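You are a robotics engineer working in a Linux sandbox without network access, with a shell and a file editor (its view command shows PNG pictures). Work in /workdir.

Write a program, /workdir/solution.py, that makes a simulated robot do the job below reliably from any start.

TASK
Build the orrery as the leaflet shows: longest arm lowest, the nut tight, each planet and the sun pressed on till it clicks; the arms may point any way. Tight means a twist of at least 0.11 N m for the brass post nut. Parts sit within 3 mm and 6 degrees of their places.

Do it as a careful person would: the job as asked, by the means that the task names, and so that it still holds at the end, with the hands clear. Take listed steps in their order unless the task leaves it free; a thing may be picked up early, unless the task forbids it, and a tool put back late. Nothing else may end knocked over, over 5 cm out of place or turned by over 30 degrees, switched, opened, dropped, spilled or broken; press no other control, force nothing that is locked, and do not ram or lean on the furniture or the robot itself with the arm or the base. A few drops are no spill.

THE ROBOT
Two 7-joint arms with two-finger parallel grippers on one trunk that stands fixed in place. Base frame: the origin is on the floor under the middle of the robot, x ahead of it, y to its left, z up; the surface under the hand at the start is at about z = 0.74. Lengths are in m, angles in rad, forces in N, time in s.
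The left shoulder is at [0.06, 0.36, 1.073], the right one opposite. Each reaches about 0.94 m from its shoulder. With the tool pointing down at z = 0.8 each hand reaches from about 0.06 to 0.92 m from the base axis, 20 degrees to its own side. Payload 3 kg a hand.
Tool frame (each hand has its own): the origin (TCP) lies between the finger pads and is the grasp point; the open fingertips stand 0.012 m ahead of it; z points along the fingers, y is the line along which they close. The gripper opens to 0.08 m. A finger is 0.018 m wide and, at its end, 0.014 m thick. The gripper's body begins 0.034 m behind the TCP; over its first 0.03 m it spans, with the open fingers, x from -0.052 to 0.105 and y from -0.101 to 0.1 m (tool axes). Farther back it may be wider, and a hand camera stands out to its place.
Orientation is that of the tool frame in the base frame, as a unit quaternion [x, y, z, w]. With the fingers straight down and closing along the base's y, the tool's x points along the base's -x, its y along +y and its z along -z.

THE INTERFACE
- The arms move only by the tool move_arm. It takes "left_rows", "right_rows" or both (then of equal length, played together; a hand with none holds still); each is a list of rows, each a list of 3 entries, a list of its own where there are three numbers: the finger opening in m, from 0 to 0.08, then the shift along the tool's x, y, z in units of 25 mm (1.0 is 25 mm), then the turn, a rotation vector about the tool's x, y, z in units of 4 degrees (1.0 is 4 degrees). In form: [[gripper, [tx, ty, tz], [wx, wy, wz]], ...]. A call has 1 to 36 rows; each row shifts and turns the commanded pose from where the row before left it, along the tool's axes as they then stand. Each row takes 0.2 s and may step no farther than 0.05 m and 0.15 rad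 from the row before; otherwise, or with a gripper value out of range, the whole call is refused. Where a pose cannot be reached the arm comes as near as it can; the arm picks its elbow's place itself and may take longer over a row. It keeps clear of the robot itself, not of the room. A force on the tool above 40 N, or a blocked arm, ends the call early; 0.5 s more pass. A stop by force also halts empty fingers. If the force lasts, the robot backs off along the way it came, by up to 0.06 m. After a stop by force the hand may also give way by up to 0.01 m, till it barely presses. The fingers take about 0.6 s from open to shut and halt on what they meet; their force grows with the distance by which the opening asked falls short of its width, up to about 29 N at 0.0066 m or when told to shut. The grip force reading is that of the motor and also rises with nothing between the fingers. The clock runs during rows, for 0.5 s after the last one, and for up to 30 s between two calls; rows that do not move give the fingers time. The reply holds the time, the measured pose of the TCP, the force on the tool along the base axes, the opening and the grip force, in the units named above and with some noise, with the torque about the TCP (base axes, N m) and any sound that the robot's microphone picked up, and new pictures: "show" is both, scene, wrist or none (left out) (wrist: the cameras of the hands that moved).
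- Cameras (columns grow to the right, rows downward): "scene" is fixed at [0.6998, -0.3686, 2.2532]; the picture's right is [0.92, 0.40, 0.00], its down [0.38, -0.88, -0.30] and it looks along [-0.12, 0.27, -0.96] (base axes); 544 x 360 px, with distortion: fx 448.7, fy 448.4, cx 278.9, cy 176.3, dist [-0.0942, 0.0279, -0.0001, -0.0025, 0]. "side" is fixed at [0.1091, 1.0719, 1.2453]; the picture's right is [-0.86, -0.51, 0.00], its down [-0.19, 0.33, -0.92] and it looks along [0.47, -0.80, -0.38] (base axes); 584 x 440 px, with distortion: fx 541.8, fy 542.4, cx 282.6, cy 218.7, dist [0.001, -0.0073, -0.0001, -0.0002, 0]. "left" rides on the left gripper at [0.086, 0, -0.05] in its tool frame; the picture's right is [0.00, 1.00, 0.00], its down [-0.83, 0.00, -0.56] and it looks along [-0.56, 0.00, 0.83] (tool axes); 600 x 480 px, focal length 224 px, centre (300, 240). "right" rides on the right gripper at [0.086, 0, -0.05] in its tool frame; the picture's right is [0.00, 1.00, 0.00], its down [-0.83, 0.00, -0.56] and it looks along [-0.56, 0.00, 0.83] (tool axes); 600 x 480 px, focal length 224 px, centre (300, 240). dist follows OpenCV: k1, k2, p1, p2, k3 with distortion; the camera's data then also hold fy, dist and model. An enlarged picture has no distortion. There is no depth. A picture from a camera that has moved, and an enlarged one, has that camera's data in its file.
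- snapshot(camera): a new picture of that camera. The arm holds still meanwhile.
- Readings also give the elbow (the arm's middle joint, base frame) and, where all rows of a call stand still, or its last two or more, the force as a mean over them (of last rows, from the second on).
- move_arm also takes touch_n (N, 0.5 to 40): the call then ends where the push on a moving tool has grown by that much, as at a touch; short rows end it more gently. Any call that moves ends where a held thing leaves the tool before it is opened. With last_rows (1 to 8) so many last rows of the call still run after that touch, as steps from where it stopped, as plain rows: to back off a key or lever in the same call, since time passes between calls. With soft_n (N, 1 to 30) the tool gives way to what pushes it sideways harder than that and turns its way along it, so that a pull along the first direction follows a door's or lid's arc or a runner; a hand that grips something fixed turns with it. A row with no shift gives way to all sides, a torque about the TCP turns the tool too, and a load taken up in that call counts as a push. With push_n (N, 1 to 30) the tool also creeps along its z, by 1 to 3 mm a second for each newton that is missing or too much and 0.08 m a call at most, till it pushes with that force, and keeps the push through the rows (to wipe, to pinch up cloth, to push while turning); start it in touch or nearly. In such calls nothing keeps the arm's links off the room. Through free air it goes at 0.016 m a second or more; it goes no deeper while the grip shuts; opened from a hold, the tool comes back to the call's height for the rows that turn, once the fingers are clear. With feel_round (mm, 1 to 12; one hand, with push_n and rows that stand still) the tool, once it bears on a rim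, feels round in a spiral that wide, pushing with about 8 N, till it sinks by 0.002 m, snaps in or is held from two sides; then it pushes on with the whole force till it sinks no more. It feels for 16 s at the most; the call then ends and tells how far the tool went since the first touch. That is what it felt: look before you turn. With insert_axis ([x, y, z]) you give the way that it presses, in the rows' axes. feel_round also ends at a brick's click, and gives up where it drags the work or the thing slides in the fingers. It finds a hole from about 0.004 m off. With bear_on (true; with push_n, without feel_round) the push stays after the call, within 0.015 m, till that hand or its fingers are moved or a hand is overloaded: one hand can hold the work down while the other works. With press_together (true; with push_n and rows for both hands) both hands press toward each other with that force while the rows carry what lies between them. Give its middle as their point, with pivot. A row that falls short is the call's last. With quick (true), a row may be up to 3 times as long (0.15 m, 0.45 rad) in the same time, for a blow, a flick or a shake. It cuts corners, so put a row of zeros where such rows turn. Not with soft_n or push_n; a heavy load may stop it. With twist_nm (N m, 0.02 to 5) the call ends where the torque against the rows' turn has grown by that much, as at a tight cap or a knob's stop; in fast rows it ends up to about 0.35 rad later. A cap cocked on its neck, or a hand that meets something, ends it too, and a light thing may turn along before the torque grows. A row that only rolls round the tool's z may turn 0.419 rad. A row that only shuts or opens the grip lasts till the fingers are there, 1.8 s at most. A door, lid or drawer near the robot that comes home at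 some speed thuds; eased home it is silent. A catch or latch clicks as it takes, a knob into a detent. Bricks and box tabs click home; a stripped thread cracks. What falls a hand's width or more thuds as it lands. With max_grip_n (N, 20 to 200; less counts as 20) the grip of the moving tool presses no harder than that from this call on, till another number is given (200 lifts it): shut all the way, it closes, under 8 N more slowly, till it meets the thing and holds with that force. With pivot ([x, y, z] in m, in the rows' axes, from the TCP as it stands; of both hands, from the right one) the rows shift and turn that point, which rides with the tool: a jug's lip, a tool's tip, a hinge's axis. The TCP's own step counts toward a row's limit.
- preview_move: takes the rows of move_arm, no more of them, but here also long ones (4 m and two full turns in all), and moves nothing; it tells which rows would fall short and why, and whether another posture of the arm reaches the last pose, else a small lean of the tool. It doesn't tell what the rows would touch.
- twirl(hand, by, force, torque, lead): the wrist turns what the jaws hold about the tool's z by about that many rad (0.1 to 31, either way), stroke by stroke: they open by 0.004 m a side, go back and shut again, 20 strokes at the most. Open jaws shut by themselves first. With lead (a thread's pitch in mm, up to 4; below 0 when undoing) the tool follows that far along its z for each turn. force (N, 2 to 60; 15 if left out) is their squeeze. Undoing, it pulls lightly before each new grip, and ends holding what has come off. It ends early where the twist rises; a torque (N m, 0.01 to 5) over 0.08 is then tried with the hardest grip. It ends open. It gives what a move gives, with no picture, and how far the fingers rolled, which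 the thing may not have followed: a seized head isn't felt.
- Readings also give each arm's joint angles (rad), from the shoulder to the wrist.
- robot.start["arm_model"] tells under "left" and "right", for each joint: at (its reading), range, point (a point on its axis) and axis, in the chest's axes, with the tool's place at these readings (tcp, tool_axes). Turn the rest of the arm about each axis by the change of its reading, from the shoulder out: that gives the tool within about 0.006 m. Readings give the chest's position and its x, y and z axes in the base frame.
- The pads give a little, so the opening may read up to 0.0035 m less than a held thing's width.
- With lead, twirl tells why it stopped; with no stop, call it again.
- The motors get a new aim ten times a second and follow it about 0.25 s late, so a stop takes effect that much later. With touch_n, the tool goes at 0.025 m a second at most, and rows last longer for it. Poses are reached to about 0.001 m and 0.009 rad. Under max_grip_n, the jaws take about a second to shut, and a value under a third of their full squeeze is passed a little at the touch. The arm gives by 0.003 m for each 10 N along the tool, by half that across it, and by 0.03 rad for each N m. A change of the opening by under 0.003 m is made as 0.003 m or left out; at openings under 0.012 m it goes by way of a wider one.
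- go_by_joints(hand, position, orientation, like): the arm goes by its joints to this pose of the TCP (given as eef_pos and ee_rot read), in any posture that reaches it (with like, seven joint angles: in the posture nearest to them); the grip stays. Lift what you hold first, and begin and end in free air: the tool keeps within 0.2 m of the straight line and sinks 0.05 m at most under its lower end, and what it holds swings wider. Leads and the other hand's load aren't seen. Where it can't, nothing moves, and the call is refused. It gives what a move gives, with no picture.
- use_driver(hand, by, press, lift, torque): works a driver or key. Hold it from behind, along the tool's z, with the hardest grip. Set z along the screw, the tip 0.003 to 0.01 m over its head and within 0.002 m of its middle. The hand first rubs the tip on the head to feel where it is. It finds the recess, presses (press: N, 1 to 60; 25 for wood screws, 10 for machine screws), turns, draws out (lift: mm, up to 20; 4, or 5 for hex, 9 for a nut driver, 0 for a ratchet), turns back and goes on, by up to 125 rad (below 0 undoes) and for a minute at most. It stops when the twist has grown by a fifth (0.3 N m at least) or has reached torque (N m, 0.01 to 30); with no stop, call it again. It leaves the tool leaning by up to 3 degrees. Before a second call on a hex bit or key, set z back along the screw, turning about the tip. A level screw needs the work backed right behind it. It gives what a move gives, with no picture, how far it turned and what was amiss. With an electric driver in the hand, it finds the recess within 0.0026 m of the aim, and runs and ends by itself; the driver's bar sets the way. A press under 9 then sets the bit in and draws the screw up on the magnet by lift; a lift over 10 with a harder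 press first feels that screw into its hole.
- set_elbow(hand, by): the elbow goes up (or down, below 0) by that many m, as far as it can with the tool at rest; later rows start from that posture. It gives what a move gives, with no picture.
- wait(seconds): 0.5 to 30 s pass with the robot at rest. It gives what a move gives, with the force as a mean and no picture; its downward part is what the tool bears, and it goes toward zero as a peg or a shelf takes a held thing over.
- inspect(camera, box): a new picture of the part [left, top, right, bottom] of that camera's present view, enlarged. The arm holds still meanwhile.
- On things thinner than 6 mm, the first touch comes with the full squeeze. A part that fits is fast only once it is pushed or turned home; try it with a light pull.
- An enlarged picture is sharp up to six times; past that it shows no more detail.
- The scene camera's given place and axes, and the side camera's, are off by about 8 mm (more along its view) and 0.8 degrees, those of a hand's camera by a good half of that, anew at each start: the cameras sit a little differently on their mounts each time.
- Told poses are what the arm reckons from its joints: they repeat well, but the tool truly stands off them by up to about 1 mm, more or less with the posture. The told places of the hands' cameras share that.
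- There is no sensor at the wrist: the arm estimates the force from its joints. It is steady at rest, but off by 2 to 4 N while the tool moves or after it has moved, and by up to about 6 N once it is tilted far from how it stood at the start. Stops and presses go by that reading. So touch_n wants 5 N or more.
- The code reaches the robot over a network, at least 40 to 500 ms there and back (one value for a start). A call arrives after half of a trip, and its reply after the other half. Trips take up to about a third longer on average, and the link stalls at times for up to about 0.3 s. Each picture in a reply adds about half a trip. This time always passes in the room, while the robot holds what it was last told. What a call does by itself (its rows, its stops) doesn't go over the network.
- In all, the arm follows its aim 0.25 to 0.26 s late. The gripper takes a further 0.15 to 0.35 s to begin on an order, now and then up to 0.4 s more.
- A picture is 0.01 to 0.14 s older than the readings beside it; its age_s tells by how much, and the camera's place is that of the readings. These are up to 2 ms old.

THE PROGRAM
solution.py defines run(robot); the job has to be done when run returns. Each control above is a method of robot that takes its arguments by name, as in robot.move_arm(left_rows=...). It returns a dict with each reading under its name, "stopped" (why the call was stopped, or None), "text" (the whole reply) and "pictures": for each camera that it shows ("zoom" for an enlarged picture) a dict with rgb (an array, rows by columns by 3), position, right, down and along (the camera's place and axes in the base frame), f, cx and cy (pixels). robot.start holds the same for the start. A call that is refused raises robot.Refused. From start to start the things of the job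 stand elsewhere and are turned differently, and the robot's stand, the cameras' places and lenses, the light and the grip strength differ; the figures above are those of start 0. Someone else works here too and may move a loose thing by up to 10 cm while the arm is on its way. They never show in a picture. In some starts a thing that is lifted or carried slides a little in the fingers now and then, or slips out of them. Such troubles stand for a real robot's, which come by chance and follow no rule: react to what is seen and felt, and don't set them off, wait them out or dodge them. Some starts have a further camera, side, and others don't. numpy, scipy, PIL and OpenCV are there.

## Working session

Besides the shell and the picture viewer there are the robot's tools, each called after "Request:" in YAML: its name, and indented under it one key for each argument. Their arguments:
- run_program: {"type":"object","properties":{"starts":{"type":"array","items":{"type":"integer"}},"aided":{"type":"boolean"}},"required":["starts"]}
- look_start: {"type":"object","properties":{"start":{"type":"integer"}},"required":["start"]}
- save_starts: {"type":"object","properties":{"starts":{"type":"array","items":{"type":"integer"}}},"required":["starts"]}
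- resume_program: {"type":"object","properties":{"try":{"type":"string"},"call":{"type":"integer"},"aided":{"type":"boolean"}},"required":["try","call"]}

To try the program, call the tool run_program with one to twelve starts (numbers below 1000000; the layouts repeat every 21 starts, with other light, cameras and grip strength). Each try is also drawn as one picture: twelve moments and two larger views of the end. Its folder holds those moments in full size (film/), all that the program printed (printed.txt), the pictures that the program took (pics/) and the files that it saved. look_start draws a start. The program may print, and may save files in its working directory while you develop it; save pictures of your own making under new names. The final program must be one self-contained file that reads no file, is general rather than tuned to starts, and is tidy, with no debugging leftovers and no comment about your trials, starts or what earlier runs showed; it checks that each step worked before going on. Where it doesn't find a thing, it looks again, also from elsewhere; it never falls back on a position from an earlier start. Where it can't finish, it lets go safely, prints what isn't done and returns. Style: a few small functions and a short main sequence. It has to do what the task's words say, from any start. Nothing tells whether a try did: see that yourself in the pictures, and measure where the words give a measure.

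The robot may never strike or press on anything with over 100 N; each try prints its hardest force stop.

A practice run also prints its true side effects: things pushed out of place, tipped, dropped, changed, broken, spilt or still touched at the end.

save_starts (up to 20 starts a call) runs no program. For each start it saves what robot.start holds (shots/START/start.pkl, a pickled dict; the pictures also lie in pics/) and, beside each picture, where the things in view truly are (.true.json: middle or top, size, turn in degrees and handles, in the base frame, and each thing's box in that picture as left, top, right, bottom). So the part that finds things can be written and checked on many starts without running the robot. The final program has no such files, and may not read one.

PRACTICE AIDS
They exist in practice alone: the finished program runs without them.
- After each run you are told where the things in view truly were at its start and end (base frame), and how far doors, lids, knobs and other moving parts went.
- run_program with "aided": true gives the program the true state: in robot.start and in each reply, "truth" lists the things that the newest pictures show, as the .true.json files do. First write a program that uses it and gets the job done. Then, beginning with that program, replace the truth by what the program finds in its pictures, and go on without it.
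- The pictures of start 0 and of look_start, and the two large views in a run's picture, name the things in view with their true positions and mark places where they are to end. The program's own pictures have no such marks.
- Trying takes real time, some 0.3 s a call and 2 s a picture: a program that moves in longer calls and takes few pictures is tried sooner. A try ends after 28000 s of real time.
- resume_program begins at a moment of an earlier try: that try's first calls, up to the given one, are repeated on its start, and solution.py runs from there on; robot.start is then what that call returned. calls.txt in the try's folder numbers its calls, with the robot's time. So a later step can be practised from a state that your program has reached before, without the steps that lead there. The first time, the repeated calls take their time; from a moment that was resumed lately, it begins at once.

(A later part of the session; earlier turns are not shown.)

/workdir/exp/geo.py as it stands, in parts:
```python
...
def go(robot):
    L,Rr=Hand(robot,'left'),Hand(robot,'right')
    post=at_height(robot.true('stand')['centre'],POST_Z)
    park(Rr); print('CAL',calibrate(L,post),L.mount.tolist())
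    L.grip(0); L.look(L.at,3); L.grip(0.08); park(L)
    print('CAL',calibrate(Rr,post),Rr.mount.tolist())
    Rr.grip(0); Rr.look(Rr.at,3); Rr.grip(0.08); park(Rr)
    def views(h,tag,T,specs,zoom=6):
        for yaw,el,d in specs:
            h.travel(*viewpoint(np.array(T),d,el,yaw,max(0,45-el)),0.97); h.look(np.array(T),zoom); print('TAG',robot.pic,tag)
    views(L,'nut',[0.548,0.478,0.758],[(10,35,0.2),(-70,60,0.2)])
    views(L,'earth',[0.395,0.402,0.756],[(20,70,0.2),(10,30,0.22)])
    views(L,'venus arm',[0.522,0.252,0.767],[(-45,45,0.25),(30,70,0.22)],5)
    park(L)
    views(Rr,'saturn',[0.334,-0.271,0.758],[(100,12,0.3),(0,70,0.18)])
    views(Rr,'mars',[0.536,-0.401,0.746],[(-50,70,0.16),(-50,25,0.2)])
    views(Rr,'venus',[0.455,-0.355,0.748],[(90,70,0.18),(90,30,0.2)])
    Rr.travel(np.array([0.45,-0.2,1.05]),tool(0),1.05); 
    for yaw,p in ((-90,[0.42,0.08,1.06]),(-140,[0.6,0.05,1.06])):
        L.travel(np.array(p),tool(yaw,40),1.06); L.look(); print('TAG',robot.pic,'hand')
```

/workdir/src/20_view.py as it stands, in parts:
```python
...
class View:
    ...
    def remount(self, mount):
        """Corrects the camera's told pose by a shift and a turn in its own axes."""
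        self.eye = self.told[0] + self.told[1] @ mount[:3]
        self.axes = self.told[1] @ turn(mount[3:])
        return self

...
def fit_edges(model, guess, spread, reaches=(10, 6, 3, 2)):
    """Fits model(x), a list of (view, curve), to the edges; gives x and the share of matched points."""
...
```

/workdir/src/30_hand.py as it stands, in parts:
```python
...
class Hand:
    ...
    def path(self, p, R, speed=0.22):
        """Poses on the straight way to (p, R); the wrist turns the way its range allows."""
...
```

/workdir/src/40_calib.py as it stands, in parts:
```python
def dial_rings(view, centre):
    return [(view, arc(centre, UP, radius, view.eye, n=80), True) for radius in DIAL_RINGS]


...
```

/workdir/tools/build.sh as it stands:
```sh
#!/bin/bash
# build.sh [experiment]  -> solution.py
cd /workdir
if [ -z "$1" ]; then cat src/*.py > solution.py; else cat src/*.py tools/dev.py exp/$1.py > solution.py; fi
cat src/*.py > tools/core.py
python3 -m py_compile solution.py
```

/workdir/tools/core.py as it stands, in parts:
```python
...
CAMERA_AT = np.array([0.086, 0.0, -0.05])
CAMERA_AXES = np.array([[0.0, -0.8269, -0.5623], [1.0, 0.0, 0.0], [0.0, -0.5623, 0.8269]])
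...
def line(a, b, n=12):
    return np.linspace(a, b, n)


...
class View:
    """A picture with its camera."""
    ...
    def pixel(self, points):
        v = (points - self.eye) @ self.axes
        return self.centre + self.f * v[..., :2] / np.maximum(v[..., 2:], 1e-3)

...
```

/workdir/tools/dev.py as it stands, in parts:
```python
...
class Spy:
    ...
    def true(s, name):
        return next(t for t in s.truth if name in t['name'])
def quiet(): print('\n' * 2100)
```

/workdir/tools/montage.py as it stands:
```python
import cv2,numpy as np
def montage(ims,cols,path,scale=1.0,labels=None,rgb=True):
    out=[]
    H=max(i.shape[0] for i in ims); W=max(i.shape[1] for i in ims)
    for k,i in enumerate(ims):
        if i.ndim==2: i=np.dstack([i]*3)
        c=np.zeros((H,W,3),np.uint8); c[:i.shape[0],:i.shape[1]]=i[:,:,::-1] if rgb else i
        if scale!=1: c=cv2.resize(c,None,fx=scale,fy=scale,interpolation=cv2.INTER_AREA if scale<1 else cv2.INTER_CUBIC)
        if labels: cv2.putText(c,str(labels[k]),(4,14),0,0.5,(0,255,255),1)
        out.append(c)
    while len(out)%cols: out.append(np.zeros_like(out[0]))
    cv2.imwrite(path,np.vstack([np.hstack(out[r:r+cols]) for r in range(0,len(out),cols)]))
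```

Request:
run_program:
  starts: [0]
  aided: true

```text
start 0: the program crashed; ended at 1 s after 1 calls; force stops 1, the hardest at 53 N; side effects: none; picture: runs/005_start0/film.png
truly, at the start (base frame, m): orrery stand middle [0.478, 0.077, 0.811], turned -23.0 degrees; blue neptune arm middle [0.48, 0.342, 0.808], turned 0.0 degrees; teal uranus arm middle [0.468, -0.102, 0.802], turned 0.0 degrees; yellow saturn arm middle [0.71, 0.603, 0.787], turned -2.0 degrees; brown jupiter arm middle [0.575, -0.152, 0.789], turned 180.0 degrees; red mars arm middle [0.357, 0.478, 0.787], turned -40.0 degrees; green earth arm middle [0.324, -0.009, 0.772], turned 99.0 degrees; white venus arm middle [0.522, 0.252, 0.767], turned -135.0 degrees; grey mercury arm middle [0.534, -0.315, 0.771], turned -87.0 degrees; cream planet ring middle [0.623, -0.272, 0.76], turned -90.0 degrees; blue neptune ball middle [0.706, -0.306, 0.748], turned -32.0 degrees; teal uranus ball middle [0.429, 0.276, 0.749], turned -105.0 degrees; yellow saturn ball middle [0.334, -0.271, 0.758], turned 147.0 degrees; brown jupiter ball middle [0.718, 0.487, 0.753], turned -49.0 degrees; red mars ball middle [0.536, -0.401, 0.746], turned -143.0 degrees; green earth ball middle [0.395, 0.402, 0.756], turned 90.0 degrees
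truly, at the end (base frame, m): orrery stand middle [0.478, 0.077, 0.811], turned -23.0 degrees; blue neptune arm middle [0.48, 0.342, 0.808], turned 0.0 degrees; teal uranus arm middle [0.468, -0.102, 0.802], turned 0.0 degrees; yellow saturn arm middle [0.71, 0.603, 0.787], turned -2.0 degrees; brown jupiter arm middle [0.575, -0.152, 0.789], turned 180.0 degrees; red mars arm middle [0.357, 0.478, 0.787], turned -40.0 degrees; green earth arm middle [0.324, -0.009, 0.772], turned 99.0 degrees; white venus arm middle [0.522, 0.252, 0.767], turned -135.0 degrees; grey mercury arm middle [0.534, -0.315, 0.771], turned -87.0 degrees; cream planet ring middle [0.623, -0.272, 0.76], turned -90.0 degrees; blue neptune ball middle [0.706, -0.306, 0.748], turned -32.0 degrees; teal uranus ball middle [0.429, 0.276, 0.749], turned -105.0 degrees; yellow saturn ball middle [0.334, -0.271, 0.758], turned 147.0 degrees; brown jupiter ball middle [0.718, 0.487, 0.753], turned -49.0 degrees; red mars ball middle [0.536, -0.401, 0.746], turned -143.0 degrees; green earth ball middle [0.395, 0.402, 0.756], turned 90.0 degrees



















































































































































































































































































































































































































































































































































































































































































































































































































































































































































































































































































































































































































































































































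

























































































































































































































































































































































































































Traceback (most recent call last):
  File "solution.py", line 349, in run
    try: go(Spy(robot))
         ~~^^^^^^^^^^^^
  File "solution.py", line 354, in go
    park(Rr); print('CAL',calibrate(L,post),L.mount.tolist())
    ~~~~^^^^
  File "solution.py", line 281, in park
    hand.travel(np.array([0.30, 0.50 * hand.sign, 1.08]), tool(0), 1.05)
    ~~~~~~~~~~~^^^^^^^^^^^^^^^^^^^^^^^^^^^^^^^^^^^^^^^^^^^^^^^^^^^^^^^^^
  File "solution.py", line 247, in travel
    raise Failed(f"the {self.side} hand did not get to {np.round(p, 3)}")
<run_path>.Failed: the right hand did not get to [ 0.3  -0.5   1.08]
```

```bash
cd /workdir; grep -v '^$' runs/005_start0/printed.txt | head -5
```

```text
#1 t=1.2 move_arm {'right_rows': 5} [0.3884, -0.4499, 1.0756] F [0.0, 1.3, -2.4] w 0.0801 0.2 ['stops so far: 1, the hardest at 53 N', 'stopped in row 3 (right hand): the force on the tool passed its limit at 53 N (the readings are from after the stop); the commanded pose is now the measured one']
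Traceback (most recent call last):
```

View /workdir/runs/005_start0/film.png

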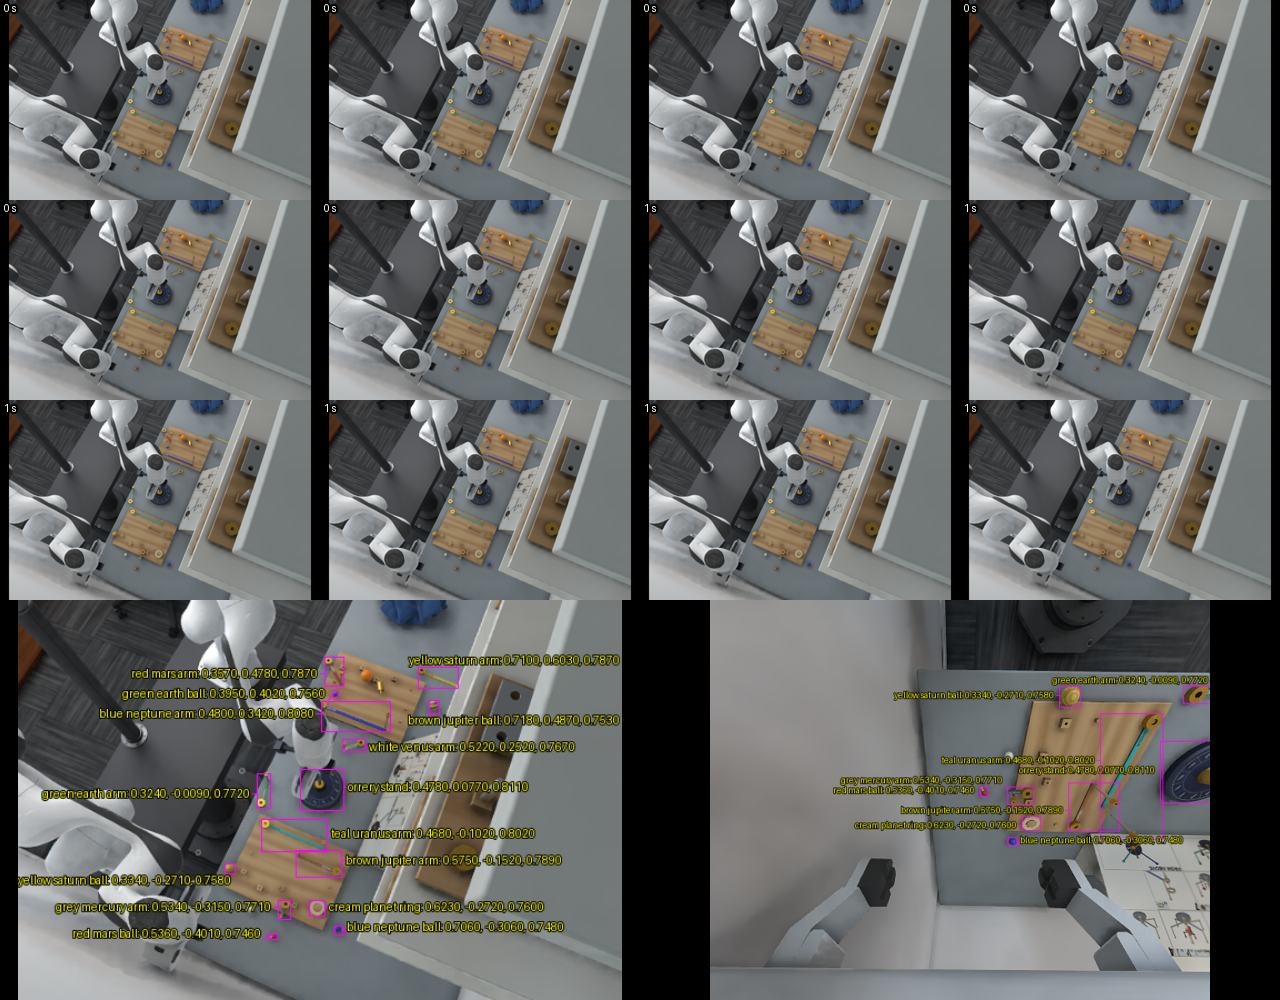

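```bash
cd /workdir; sed -i "s/def quiet(): .*/def quiet(): print(' ' * 2100)/" tools/dev.py; cat > tools/ortho.py <<'EOF'
import pickle,sys,json,glob; sys.path.insert(0,'tools')
import numpy as np, cv2
from montage import montage
def proj(p,P):
    R=np.column_stack([p['right'],p['down'],p['along']]); v=(P-p['position'])@R; xy=v[...,:2]/np.maximum(v[...,2:],1e-3)
    if 'dist' in p:
        k1,k2,p1,p2,k3=p['dist']; r2=np.minimum((xy**2).sum(-1,keepdims=True),1.5); xy=xy*(1+k1*r2+k2*r2*r2)
    return xy*p['f']+[p['cx'],p['cy']]
def ortho(p,z=0.74,res=0.004):
    X,Y=np.meshgrid(np.arange(1.3,0.1,-res),np.arange(1.1,-0.9,-res),indexing='ij')
    uv=proj(p,np.dstack([X,Y,X*0+z])).astype(np.float32)
    im=cv2.remap(p['rgb'],uv,None,cv2.INTER_LINEAR)
    for y in np.arange(-0.8,1.1,0.2):
        c=int(round((1.1-y)/res)); im[::4,c]=[255,255,0]; cv2.putText(im,f'{y:.1f}',(c,295),0,0.35,(255,255,0))
    for x in np.arange(0.2,1.3,0.2):
        c=int(round((1.3-x)/res)); im[c,::4]=[255,255,0]; cv2.putText(im,f'{x:.1f}',(0,c),0,0.35,(255,255,0))
    return im
if __name__=='__main__':
    ims=[]
    for s in range(20):
        st=pickle.load(open(f'shots/{s}/start.pkl','rb')); T={t['name']:t for t in json.load(open(f'shots/{s}/pics/000_scene.true.json'))['things']}
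        g=lambda n:T[n]['centre'][:2] if n in T else None
        print(s,'nep',g('blue neptune arm'),'ura',g('teal uranus arm'),'ring',g('cream planet ring'),'stand',g('orrery stand'),'R',st['right_eef_pos'],'L',st['left_eef_pos'])
        ims.append(ortho(st['pictures']['scene']))
    montage(ims,4,'view/a.png',labels=list(range(20)))
EOF
python3 tools/ortho.py
```

```text
0 nep [0.48, 0.342] ura [0.468, -0.102] ring [0.623, -0.272] stand [0.478, 0.077] R [0.4371, -0.4278, 1.0728] L [0.4836, 0.0405, 1.0034]
1 nep [0.58, 0.342] ura [0.568, -0.102] ring [0.723, -0.272] stand [0.602, 0.115] R [0.4825, -0.3327, 1.0486] L [0.5868, 0.2072, 1.0667]
2 nep [0.58, 0.342] ura [0.559, -0.074] ring [0.713, -0.245] stand [0.561, 0.159] R [0.5361, -0.24, 1.0024] L [0.6192, 0.2075, 1.0326]
3 nep [0.53, 0.292] ura [0.518, -0.152] ring [0.673, -0.322] stand [0.555, 0.048] R [0.4643, -0.4492, 1.0422] L [0.6913, 0.0177, 0.9884]
4 nep [0.62, 0.248] ura [0.592, -0.212] ring [0.76, -0.369] stand [0.608, 0.002] R [0.5064, -0.3574, 1.0384] L [0.4072, 0.0519, 1.0542]
5 nep [0.63, 0.292] ura [0.618, -0.152] ring [0.773, -0.322] stand [0.618, 0.076] R [0.4896, -0.3538, 1.039] L [0.5069, 0.1535, 1.0162]
6 nep [0.48, 0.342] ura [0.468, -0.102] ring [0.623, -0.272] stand [0.503, 0.124] R [0.4335, -0.31, 1.0178] L [0.5569, 0.1359, 1.0322]
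7 nep [0.68, 0.242] ura [0.668, -0.202] ring [0.823, -0.372] stand [0.714, 0.038] R [0.4553, -0.3799, 1.0596] L [0.6177, 0.1701, 0.9856]
8 nep [0.526, 0.328] ura [0.515, -0.088] ring [0.671, -0.257] stand [0.522, 0.121] R [0.5792, -0.3438, 1.0881] L [0.4832, 0.0415, 1.0386]
9 nep [0.53, 0.342] ura [0.518, -0.102] ring [0.673, -0.272] stand [0.537, 0.116] R [0.4814, -0.3205, 1.0775] L [0.6134, 0.2093, 1.0068]
10 nep [0.63, 0.242] ura [0.618, -0.202] ring [0.773, -0.372] stand [0.613, 0.018] R [0.3857, -0.3503, 1.0606] L [0.6672, 0.1451, 0.9952]
11 nep [0.53, 0.342] ura [0.518, -0.102] ring [0.673, -0.272] stand [0.558, 0.11] R [0.5259, -0.3369, 1.0295] L [0.4997, 0.1706, 1.0806]
12 nep [0.48, 0.342] ura [0.468, -0.102] ring [0.623, -0.272] stand [0.51, 0.137] R [0.5121, -0.4192, 0.9974] L [0.4062, 0.0593, 1.0507]
13 nep [0.58, 0.342] ura [0.565, -0.116] ring [0.708, -0.296] stand [0.623, 0.127] R [0.5807, -0.2371, 1.0548] L [0.5685, 0.1436, 1.0352]
14 nep [0.617, 0.334] ura [0.618, -0.102] ring [0.773, -0.272] stand [0.697, 0.085] R [0.6252, -0.3124, 1.0254] L [0.5966, 0.2172, 1.0302]
15 nep [0.58, 0.242] ura [0.568, -0.202] ring [0.723, -0.372] stand [0.577, 0.046] R [0.4847, -0.3963, 0.9997] L [0.6445, 0.1362, 1.0736]
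16 nep [0.63, 0.242] ura [0.618, -0.202] ring [0.773, -0.372] stand [0.666, 0.003] R [0.4898, -0.4451, 1.0353] L [0.5636, -0.0003, 1.0589]
17 nep [0.58, 0.342] ura [0.586, -0.151] ring [0.748, -0.314] stand [0.588, 0.146] R [0.5355, -0.2978, 1.023] L [0.5182, 0.1643, 1.0564]
18 nep [0.48, 0.342] ura [0.46, -0.111] ring [0.609, -0.287] stand [0.499, 0.148] R [0.4561, -0.3171, 1.0584] L [0.5115, 0.1013, 1.0587]
19 nep [0.58, 0.292] ura [0.568, -0.152] ring [0.723, -0.322] stand [0.592, 0.067] R [0.4657, -0.2896, 1.0168] L [0.6027, 0.1642, 1.0443]
```

View /workdir/view/a.png

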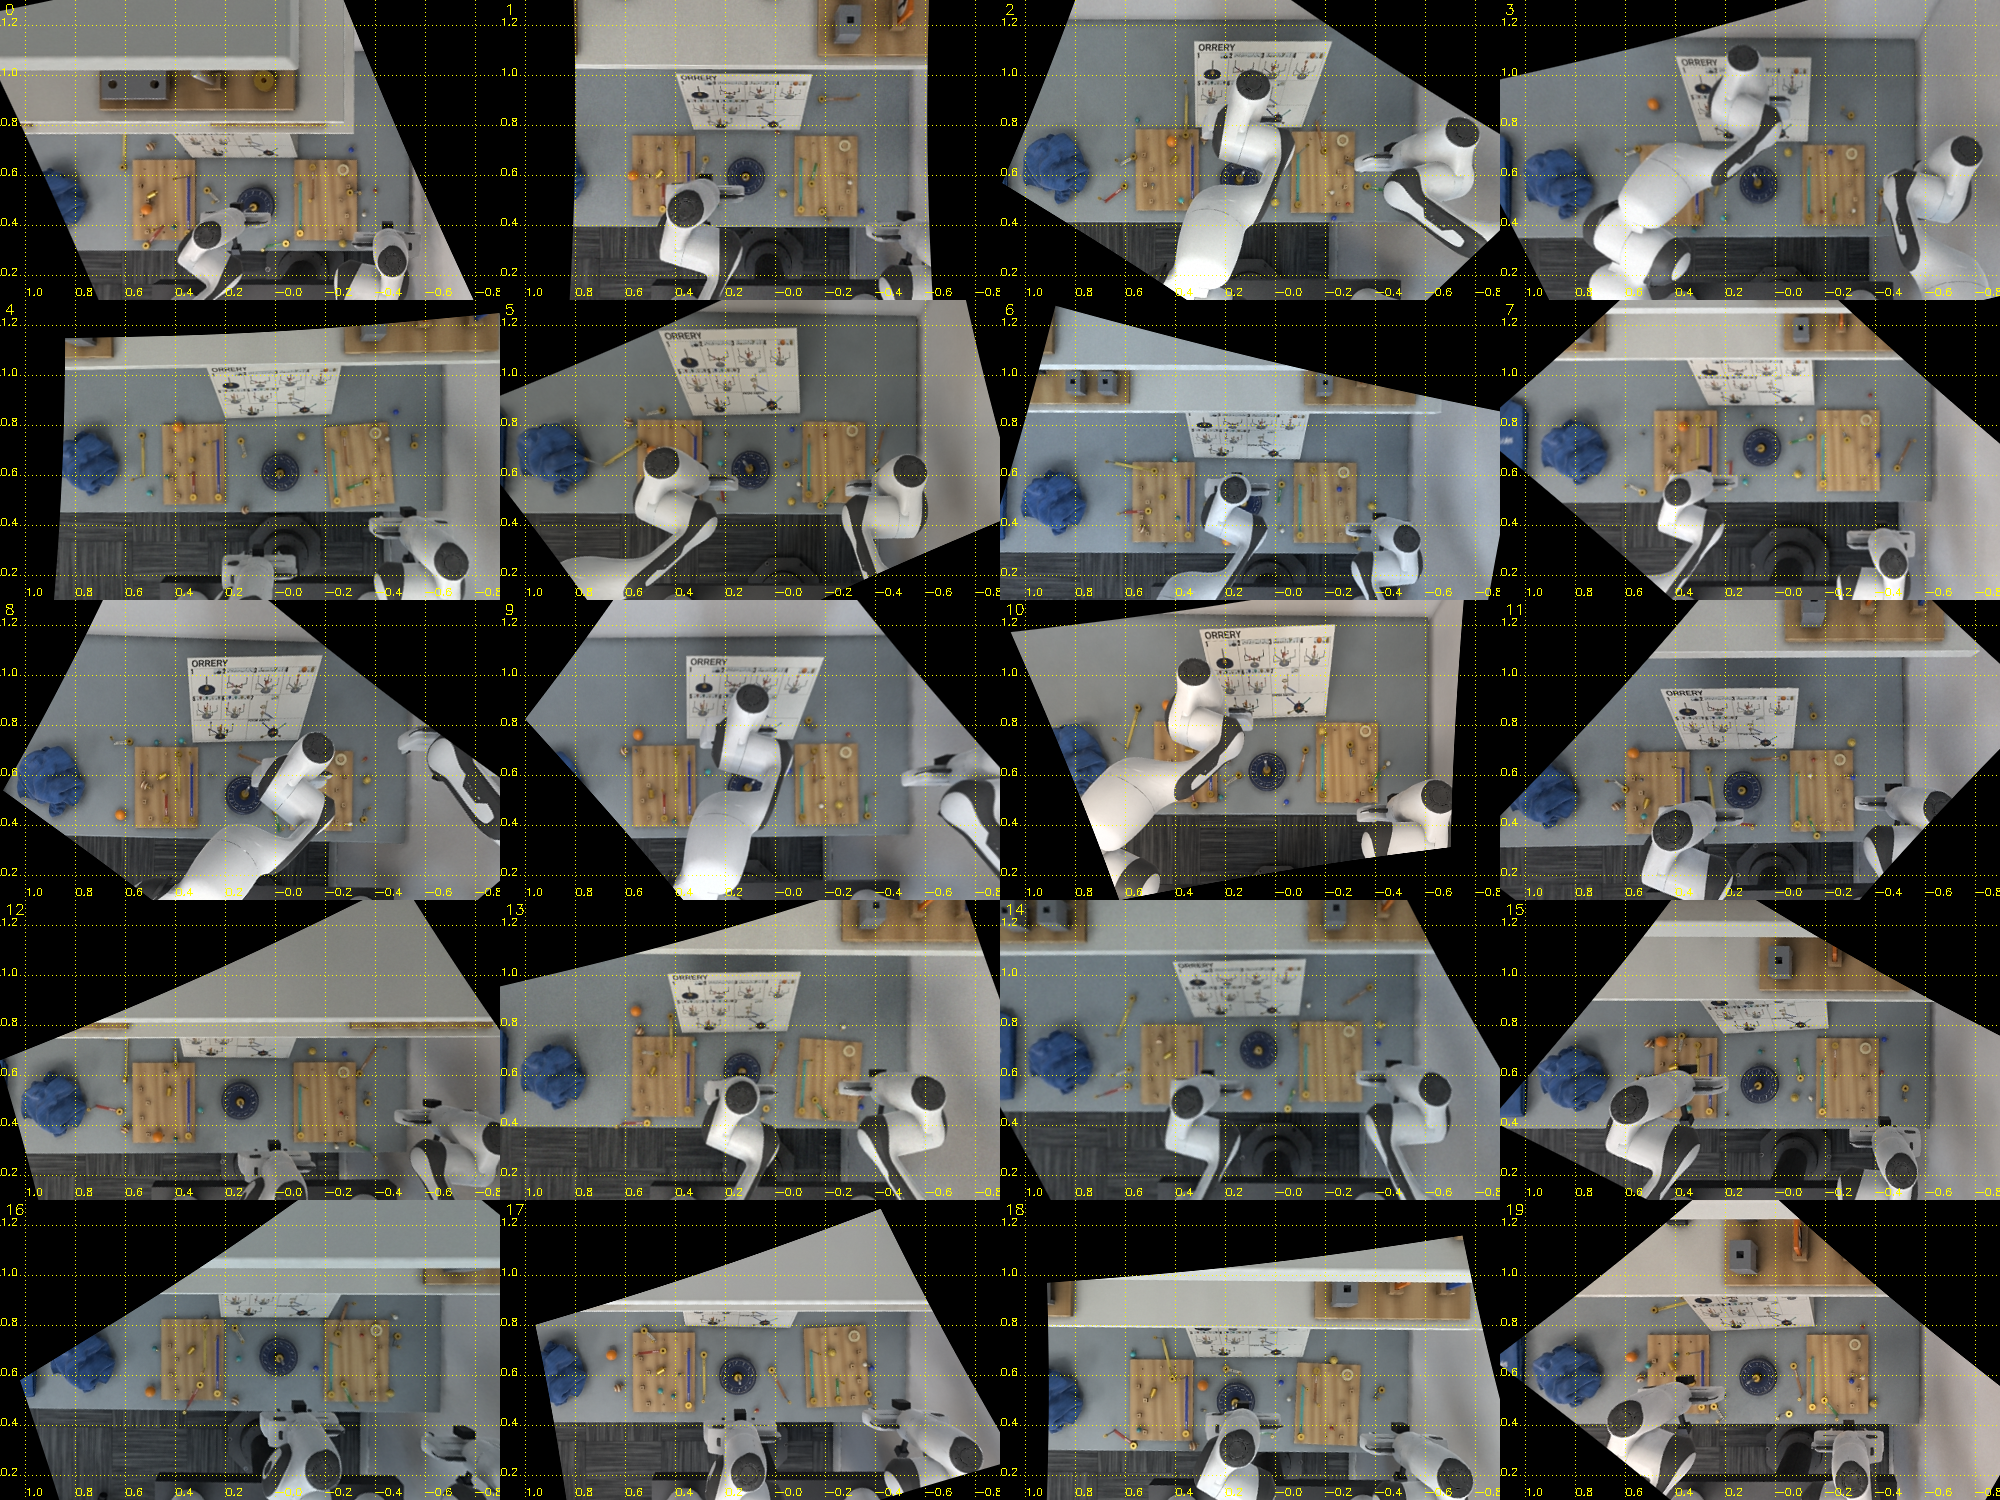

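```bash
cd /workdir
sed -i 's/np.array(\[0.30, 0.50 \* hand.sign, 1.08\])/np.array([0.33, 0.36 * hand.sign, 1.10])/' src/30_hand.py
sed -i "s/views(Rr,'saturn',\[0.334,-0.271,0.758\],\[(100,12,0.3),(0,70,0.18)\])/views(Rr,'saturn',[0.334,-0.271,0.758],[(-130,15,0.3),(-90,70,0.18)])/; s/\[(90,70,0.18),(90,30,0.2)\]/[(-90,70,0.18),(-90,30,0.2)]/; s/\[(-50,70,0.16),(-50,25,0.2)\]/[(-70,70,0.18),(-60,25,0.22)]/" exp/geo.py
sed -i "s/\[(-130,15,0.3),(-90,70,0.18)\]/[(170,15,0.3),(-90,70,0.18)]/" exp/geo.py
tools/build.sh geo
```

```text
(no output)
```

Request:
run_program:
  starts: [0]
  aided: true

```text
start 0: the program crashed; ended at 65 s after 36 calls; force stops 0; side effects: none; picture: runs/006_start0/film.png
truly, at the start (base frame, m): orrery stand middle [0.478, 0.077, 0.811], turned -23.0 degrees; blue neptune arm middle [0.48, 0.342, 0.808], turned 0.0 degrees; teal uranus arm middle [0.468, -0.102, 0.802], turned 0.0 degrees; yellow saturn arm middle [0.71, 0.603, 0.787], turned -2.0 degrees; brown jupiter arm middle [0.575, -0.152, 0.789], turned 180.0 degrees; red mars arm middle [0.357, 0.478, 0.787], turned -40.0 degrees; green earth arm middle [0.324, -0.009, 0.772], turned 99.0 degrees; white venus arm middle [0.522, 0.252, 0.767], turned -135.0 degrees; grey mercury arm middle [0.534, -0.315, 0.771], turned -87.0 degrees; cream planet ring middle [0.623, -0.272, 0.76], turned -90.0 degrees; blue neptune ball middle [0.706, -0.306, 0.748], turned -32.0 degrees; teal uranus ball middle [0.429, 0.276, 0.749], turned -105.0 degrees; yellow saturn ball middle [0.334, -0.271, 0.758], turned 147.0 degrees; brown jupiter ball middle [0.718, 0.487, 0.753], turned -49.0 degrees; red mars ball middle [0.536, -0.401, 0.746], turned -143.0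 degrees; green earth ball middle [0.395, 0.402, 0.756], turned 90.0 degrees
truly, at the end (base frame, m): orrery stand middle [0.478, 0.077, 0.811], turned -23.0 degrees; blue neptune arm middle [0.48, 0.342, 0.808], turned 0.0 degrees; teal uranus arm middle [0.468, -0.102, 0.802], turned 0.0 degrees; yellow saturn arm middle [0.71, 0.603, 0.787], turned -2.0 degrees; brown jupiter arm middle [0.575, -0.152, 0.789], turned 180.0 degrees; red mars arm middle [0.357, 0.478, 0.787], turned -40.0 degrees; green earth arm middle [0.324, -0.009, 0.772], turned 99.0 degrees; white venus arm middle [0.522, 0.252, 0.767], turned -135.0 degrees; grey mercury arm middle [0.534, -0.315, 0.771], turned -87.0 degrees; cream planet ring middle [0.623, -0.272, 0.76], turned -90.0 degrees; blue neptune ball middle [0.706, -0.306, 0.748], turned -32.0 degrees; teal uranus ball middle [0.429, 0.276, 0.749], turned -105.0 degrees; yellow saturn ball middle [0.334, -0.271, 0.758], turned 147.0 degrees; brown jupiter ball middle [0.718, 0.487, 0.753], turned -49.0 degrees; red mars ball middle [0.536, -0.401, 0.746], turned -143.0 degrees; green earth ball middle [0.395, 0.402, 0.756], turned 90.0 degrees
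                                                                                                                                                                                                                                                                                                                                                                                                                                                                                                                                                                                                                                                                                                                                                                                                                                                                                                                                                                                                                                                                                                                                                                                                                                                                                                                                                                                                                                                                                                                                                                                                                                         
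Traceback (most recent call last):
  File "solution.py", line 349, in run
    try: go(Spy(robot))
         ~~^^^^^^^^^^^^
  File "solution.py", line 362, in go
    views(L,'earth',[0.395,0.402,0.756],[(20,70,0.2),(10,30,0.22)])
    ~~~~~^^^^^^^^^^^^^^^^^^^^^^^^^^^^^^^^^^^^^^^^^^^^^^^^^^^^^^^^^^
  File "solution.py", line 360, in views
    h.travel(*viewpoint(np.array(T),d,el,yaw,max(0,45-el)),0.97); h.look(np.array(T),zoom); print('TAG',robot.pic,tag)
    ~~~~~~~~^^^^^^^^^^^^^^^^^^^^^^^^^^^^^^^^^^^^^^^^^^^^^^^^^^^^
  File "solution.py", line 247, in travel
    raise Failed(f"the {self.side} hand did not get to {np.round(p, 3)}")
<run_path>.Failed: the left hand did not get to [0.302 0.386 0.84 ]
```

```bash
cd /workdir; grep -E 'CAL|^#3[3-6]' runs/006_start0/printed.txt | cut -c1-600
```

```text
CAL [0.4783 0.0765 0.881 ] [-0.0035067164617730863, -0.0019448051780953722, 0.008685666785561768, 9.1742183602068e-05, 0.005520627868730786, 0.004256578025072063]
CAL [0.4785 0.0757 0.881 ] [-0.0025588984286750945, -0.0007424101334955241, -0.0006753313841095657, 0.0002893281895556454, -0.007552835434501447, 0.001121514124177273]
#33 pic14 inspect {'camera': 'left', 'box': [254, 186, 354, 266]} 
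#34 t=60.1 move_arm {'left_rows': 18} [0.4114, 0.4086, 0.8934] F [-0.3, 0.3, 0.0] w 0.0798 0.0 
#35 pic15 inspect {'camera': 'left', 'box': [254, 143, 354, 223]} 
#36 t=65.2 move_arm {'left_rows': 9} [0.335, 0.3924, 0.9696] F [-0.2, 1.3, -1.1] w 0.0798 0.1 ['left hand out of reach, approached as far as the arm can: row 5 (row 5: joint 2, 4 at its end (1 is at the shoulder); short by 0.033 m and 0.087 rad)']
```

```bash
cd /workdir; cat > tools/rl.py <<'EOF'
import sys,glob,json,os,re,pickle; sys.path.insert(0,'/workdir/tools')
from core import *
from montage import montage
np.set_printoptions(precision=4,suppress=True,linewidth=170)
def rundir(n): return glob.glob(f'/workdir/runs/{int(n):03d}_*')[0]
def pics(n):
    return [f for f in sorted(glob.glob(rundir(n)+'/pics/*.png'),key=lambda f:int(os.path.basename(f).split('_')[0])) if not os.path.basename(f).startswith('000_')]
def picture(f):
    p=json.load(open(f[:-4]+'.json')); p['rgb']=cv2.imread(f)[:,:,::-1].copy(); return p
def pic(n,k,mount=np.zeros(6)): return View(picture(pics(n)[k-1]),np.array(mount))
def draw(view,curves,scale=1,col=(255,0,255)):
    im=cv2.resize(view.rgb,None,fx=scale,fy=scale,interpolation=cv2.INTER_CUBIC).copy()
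    for c in curves:
        for u in view.pixel(np.atleast_2d(c)):
            if np.all(abs(u)<3000): cv2.circle(im,tuple(np.round(((u+0.5)*scale-0.5)*16).astype(int)),14,col,-1,cv2.LINE_AA,4)
    return im
def tool_of(view):
    R=view.told[1]@CAMERA_AXES.T
    return view.told[0]-R@CAMERA_AT,R
EOF
python3 - <<'EOF'
import sys; sys.path.insert(0,'tools')
from rl import *
mL=[-0.0035067, -0.0019448, 0.0086857, 9.17e-05, 0.00552, 0.004257]; mR=[-0.0025589, -0.0007424, -0.000675, 0.000289, -0.007553, 0.00112]
L=pickle.load(open('runs/004_start0/log.pkl','rb'))
ims=[]
for v in (pic(6,6,mL),pic(6,12,mR),View(L[12],np.load('tools/cal_left0.npy')[:6])):
    p,R=tool_of(v); T=lambda *a:p+R@np.array(a)
    ims.append(draw(v,[line(T(0.009,0,0.012),T(0.009,0,-0.005)),line(T(0.009,0,-0.005),T(-0.009,0,-0.005)),line(T(0.009,-0.014,0.012),T(0.009,0.014,0.012))],2)[260:900,100:1100])
montage(ims,2,'view/a.png',0.9)
EOF
```

```text
(no output)
```

View /workdir/view/a.png

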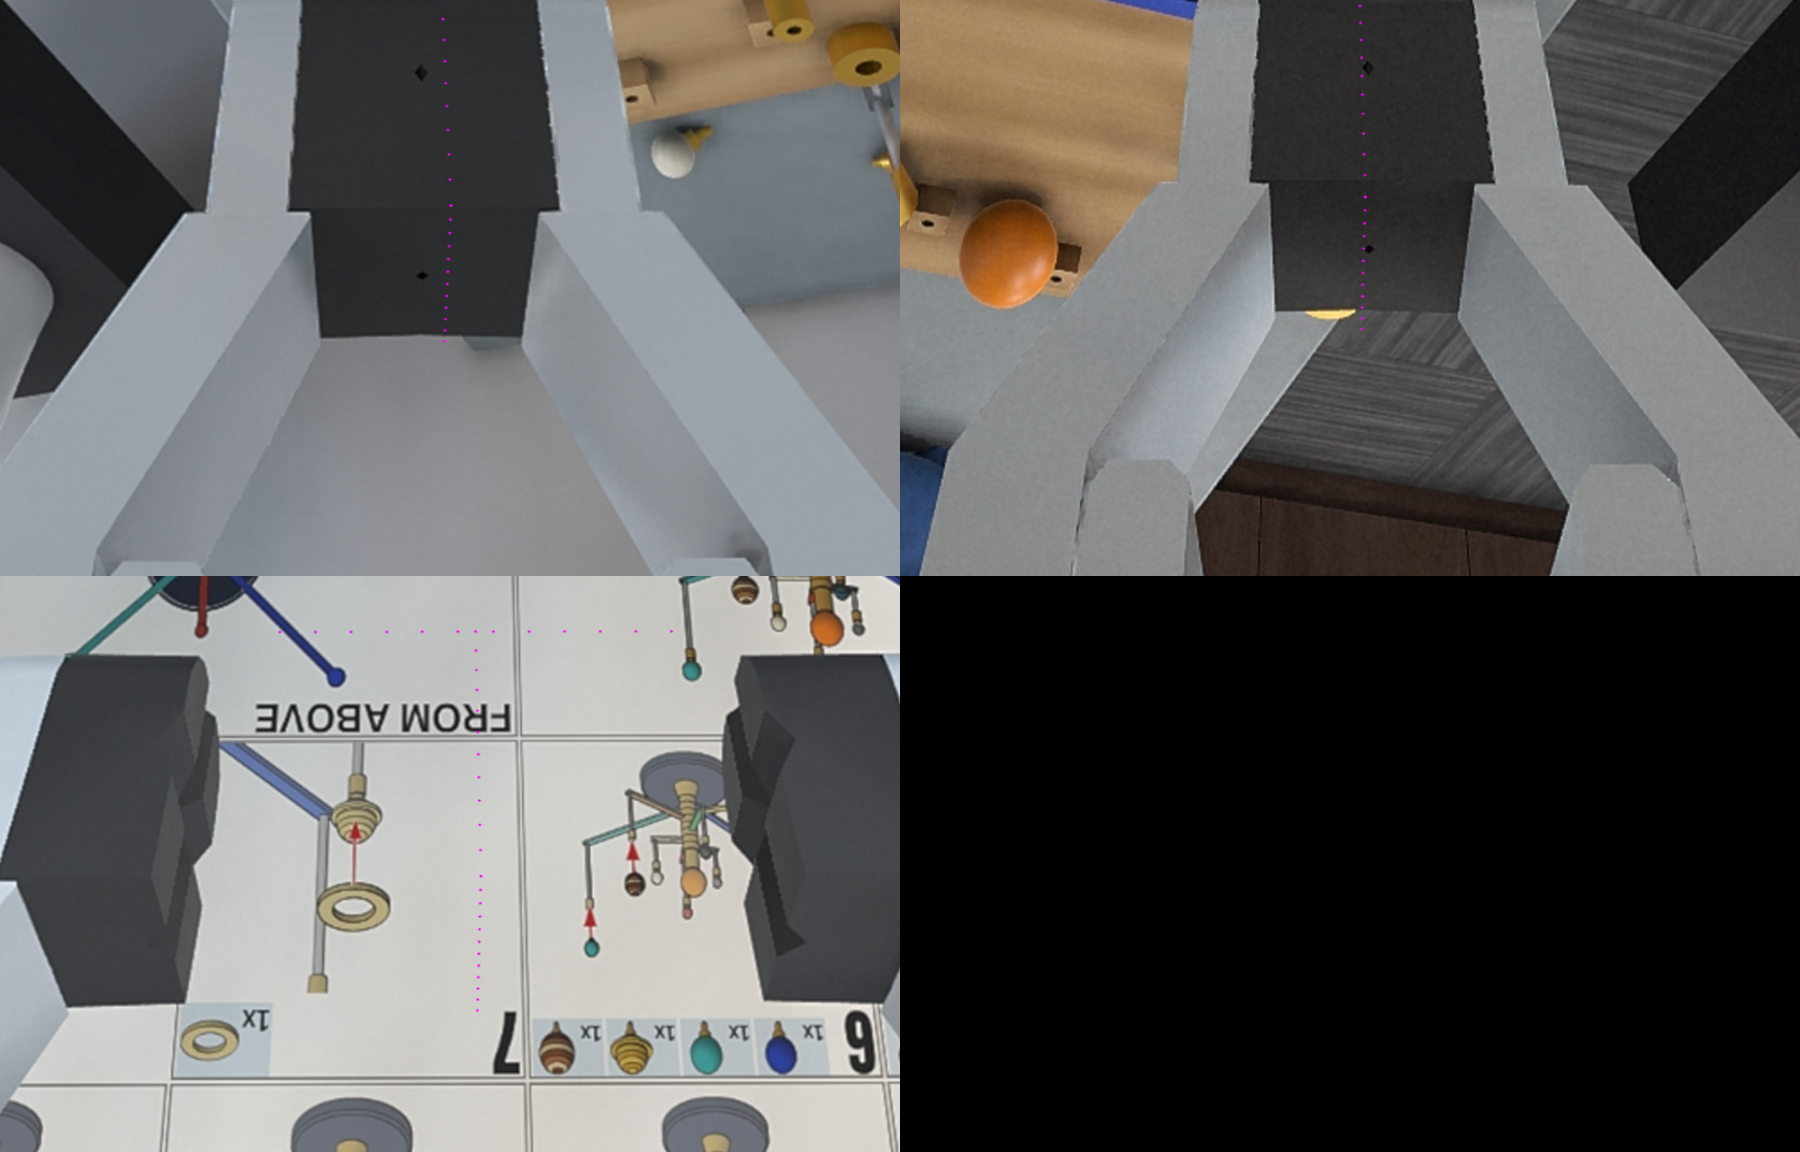

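```bash
cd /workdir; cat > tools/cal3.py <<'EOF'
import sys; sys.path.insert(0,'tools')
from rl import *
L=pickle.load(open('runs/004_start0/log.pkl','rb'))
m0=np.load('tools/cal_left0.npy')
D=[View(p,m0[:6]) for p in L if p['tag']=='stand']
F=[(View(p,m0[:6]),p['tcp'],p['width']) for p in L if p['tag']=='fingers']
def pads(v,tcp,w,g):
    R=v.told[1]@CAMERA_AXES.T; xf,t,z0,z1=g; out=[]
    for s in(1,-1):
        a,b=s*(w/2+0.002),s*(w/2+t-0.001); y=s*(w/2+t)
        for A,B in(((xf,y,z0+0.001),(xf,y,z1-0.001)),((xf,a,z1),(xf,b,z1)),((-xf,a,z0),(-xf,b,z0)),((xf,a,z0),(xf,b,z0))):
            out.append((v,tcp+line(np.array(A),np.array(B),10)@R.T))
    return out
def model(x):
    out=[r for v in D for r in dial_rings(v.remount(x[:6]),x[6:9])]
    for v,tcp,w in F: out+=pads(v.remount(x[:6]),tcp,w,x[9:13])
    return out
x,m=fit_edges(model,[*m0[:6],*m0[7:10],0.00875,0.0076,-0.0055,0.012],np.array([0.005]*3+[0.01]*3+[0.003]*3+[0.001]*4),(14,10,6,4,3,2))
print(x,m)
montage([draw(v,[c for vv,c,*_ in model(x) if vv is v]) for v,_,_ in F],2,'view/a.png')
for v in D:
    y,i=fit_edges(lambda y:dial_rings(v,y),x[6:9],0.003,(3,2)); print((y-x[6:9])*1000,i)
EOF
python3 tools/cal3.py
```

```text
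[-0.0026 -0.0027  0.0083 -0.0021  0.003   0.0021  0.4782  0.0766  0.7593  0.0086  0.0092 -0.0054  0.0099] 0.8857221432927544
[-0.0341 -0.0201 -0.1418] 0.95
[-0.0214  0.0057  0.1254] 1.0
[-0.1235 -0.0678 -0.1424] 0.95
[ 0.0621 -0.0651 -0.1154] 0.95
[-0.0392 -0.1287 -0.295 ] 0.95
[0.0823 0.098  0.1701] 0.9625
[0.1816 0.1145 0.2788] 0.9396066947004318
[0.0925 0.0919 0.1849] 0.9875
```

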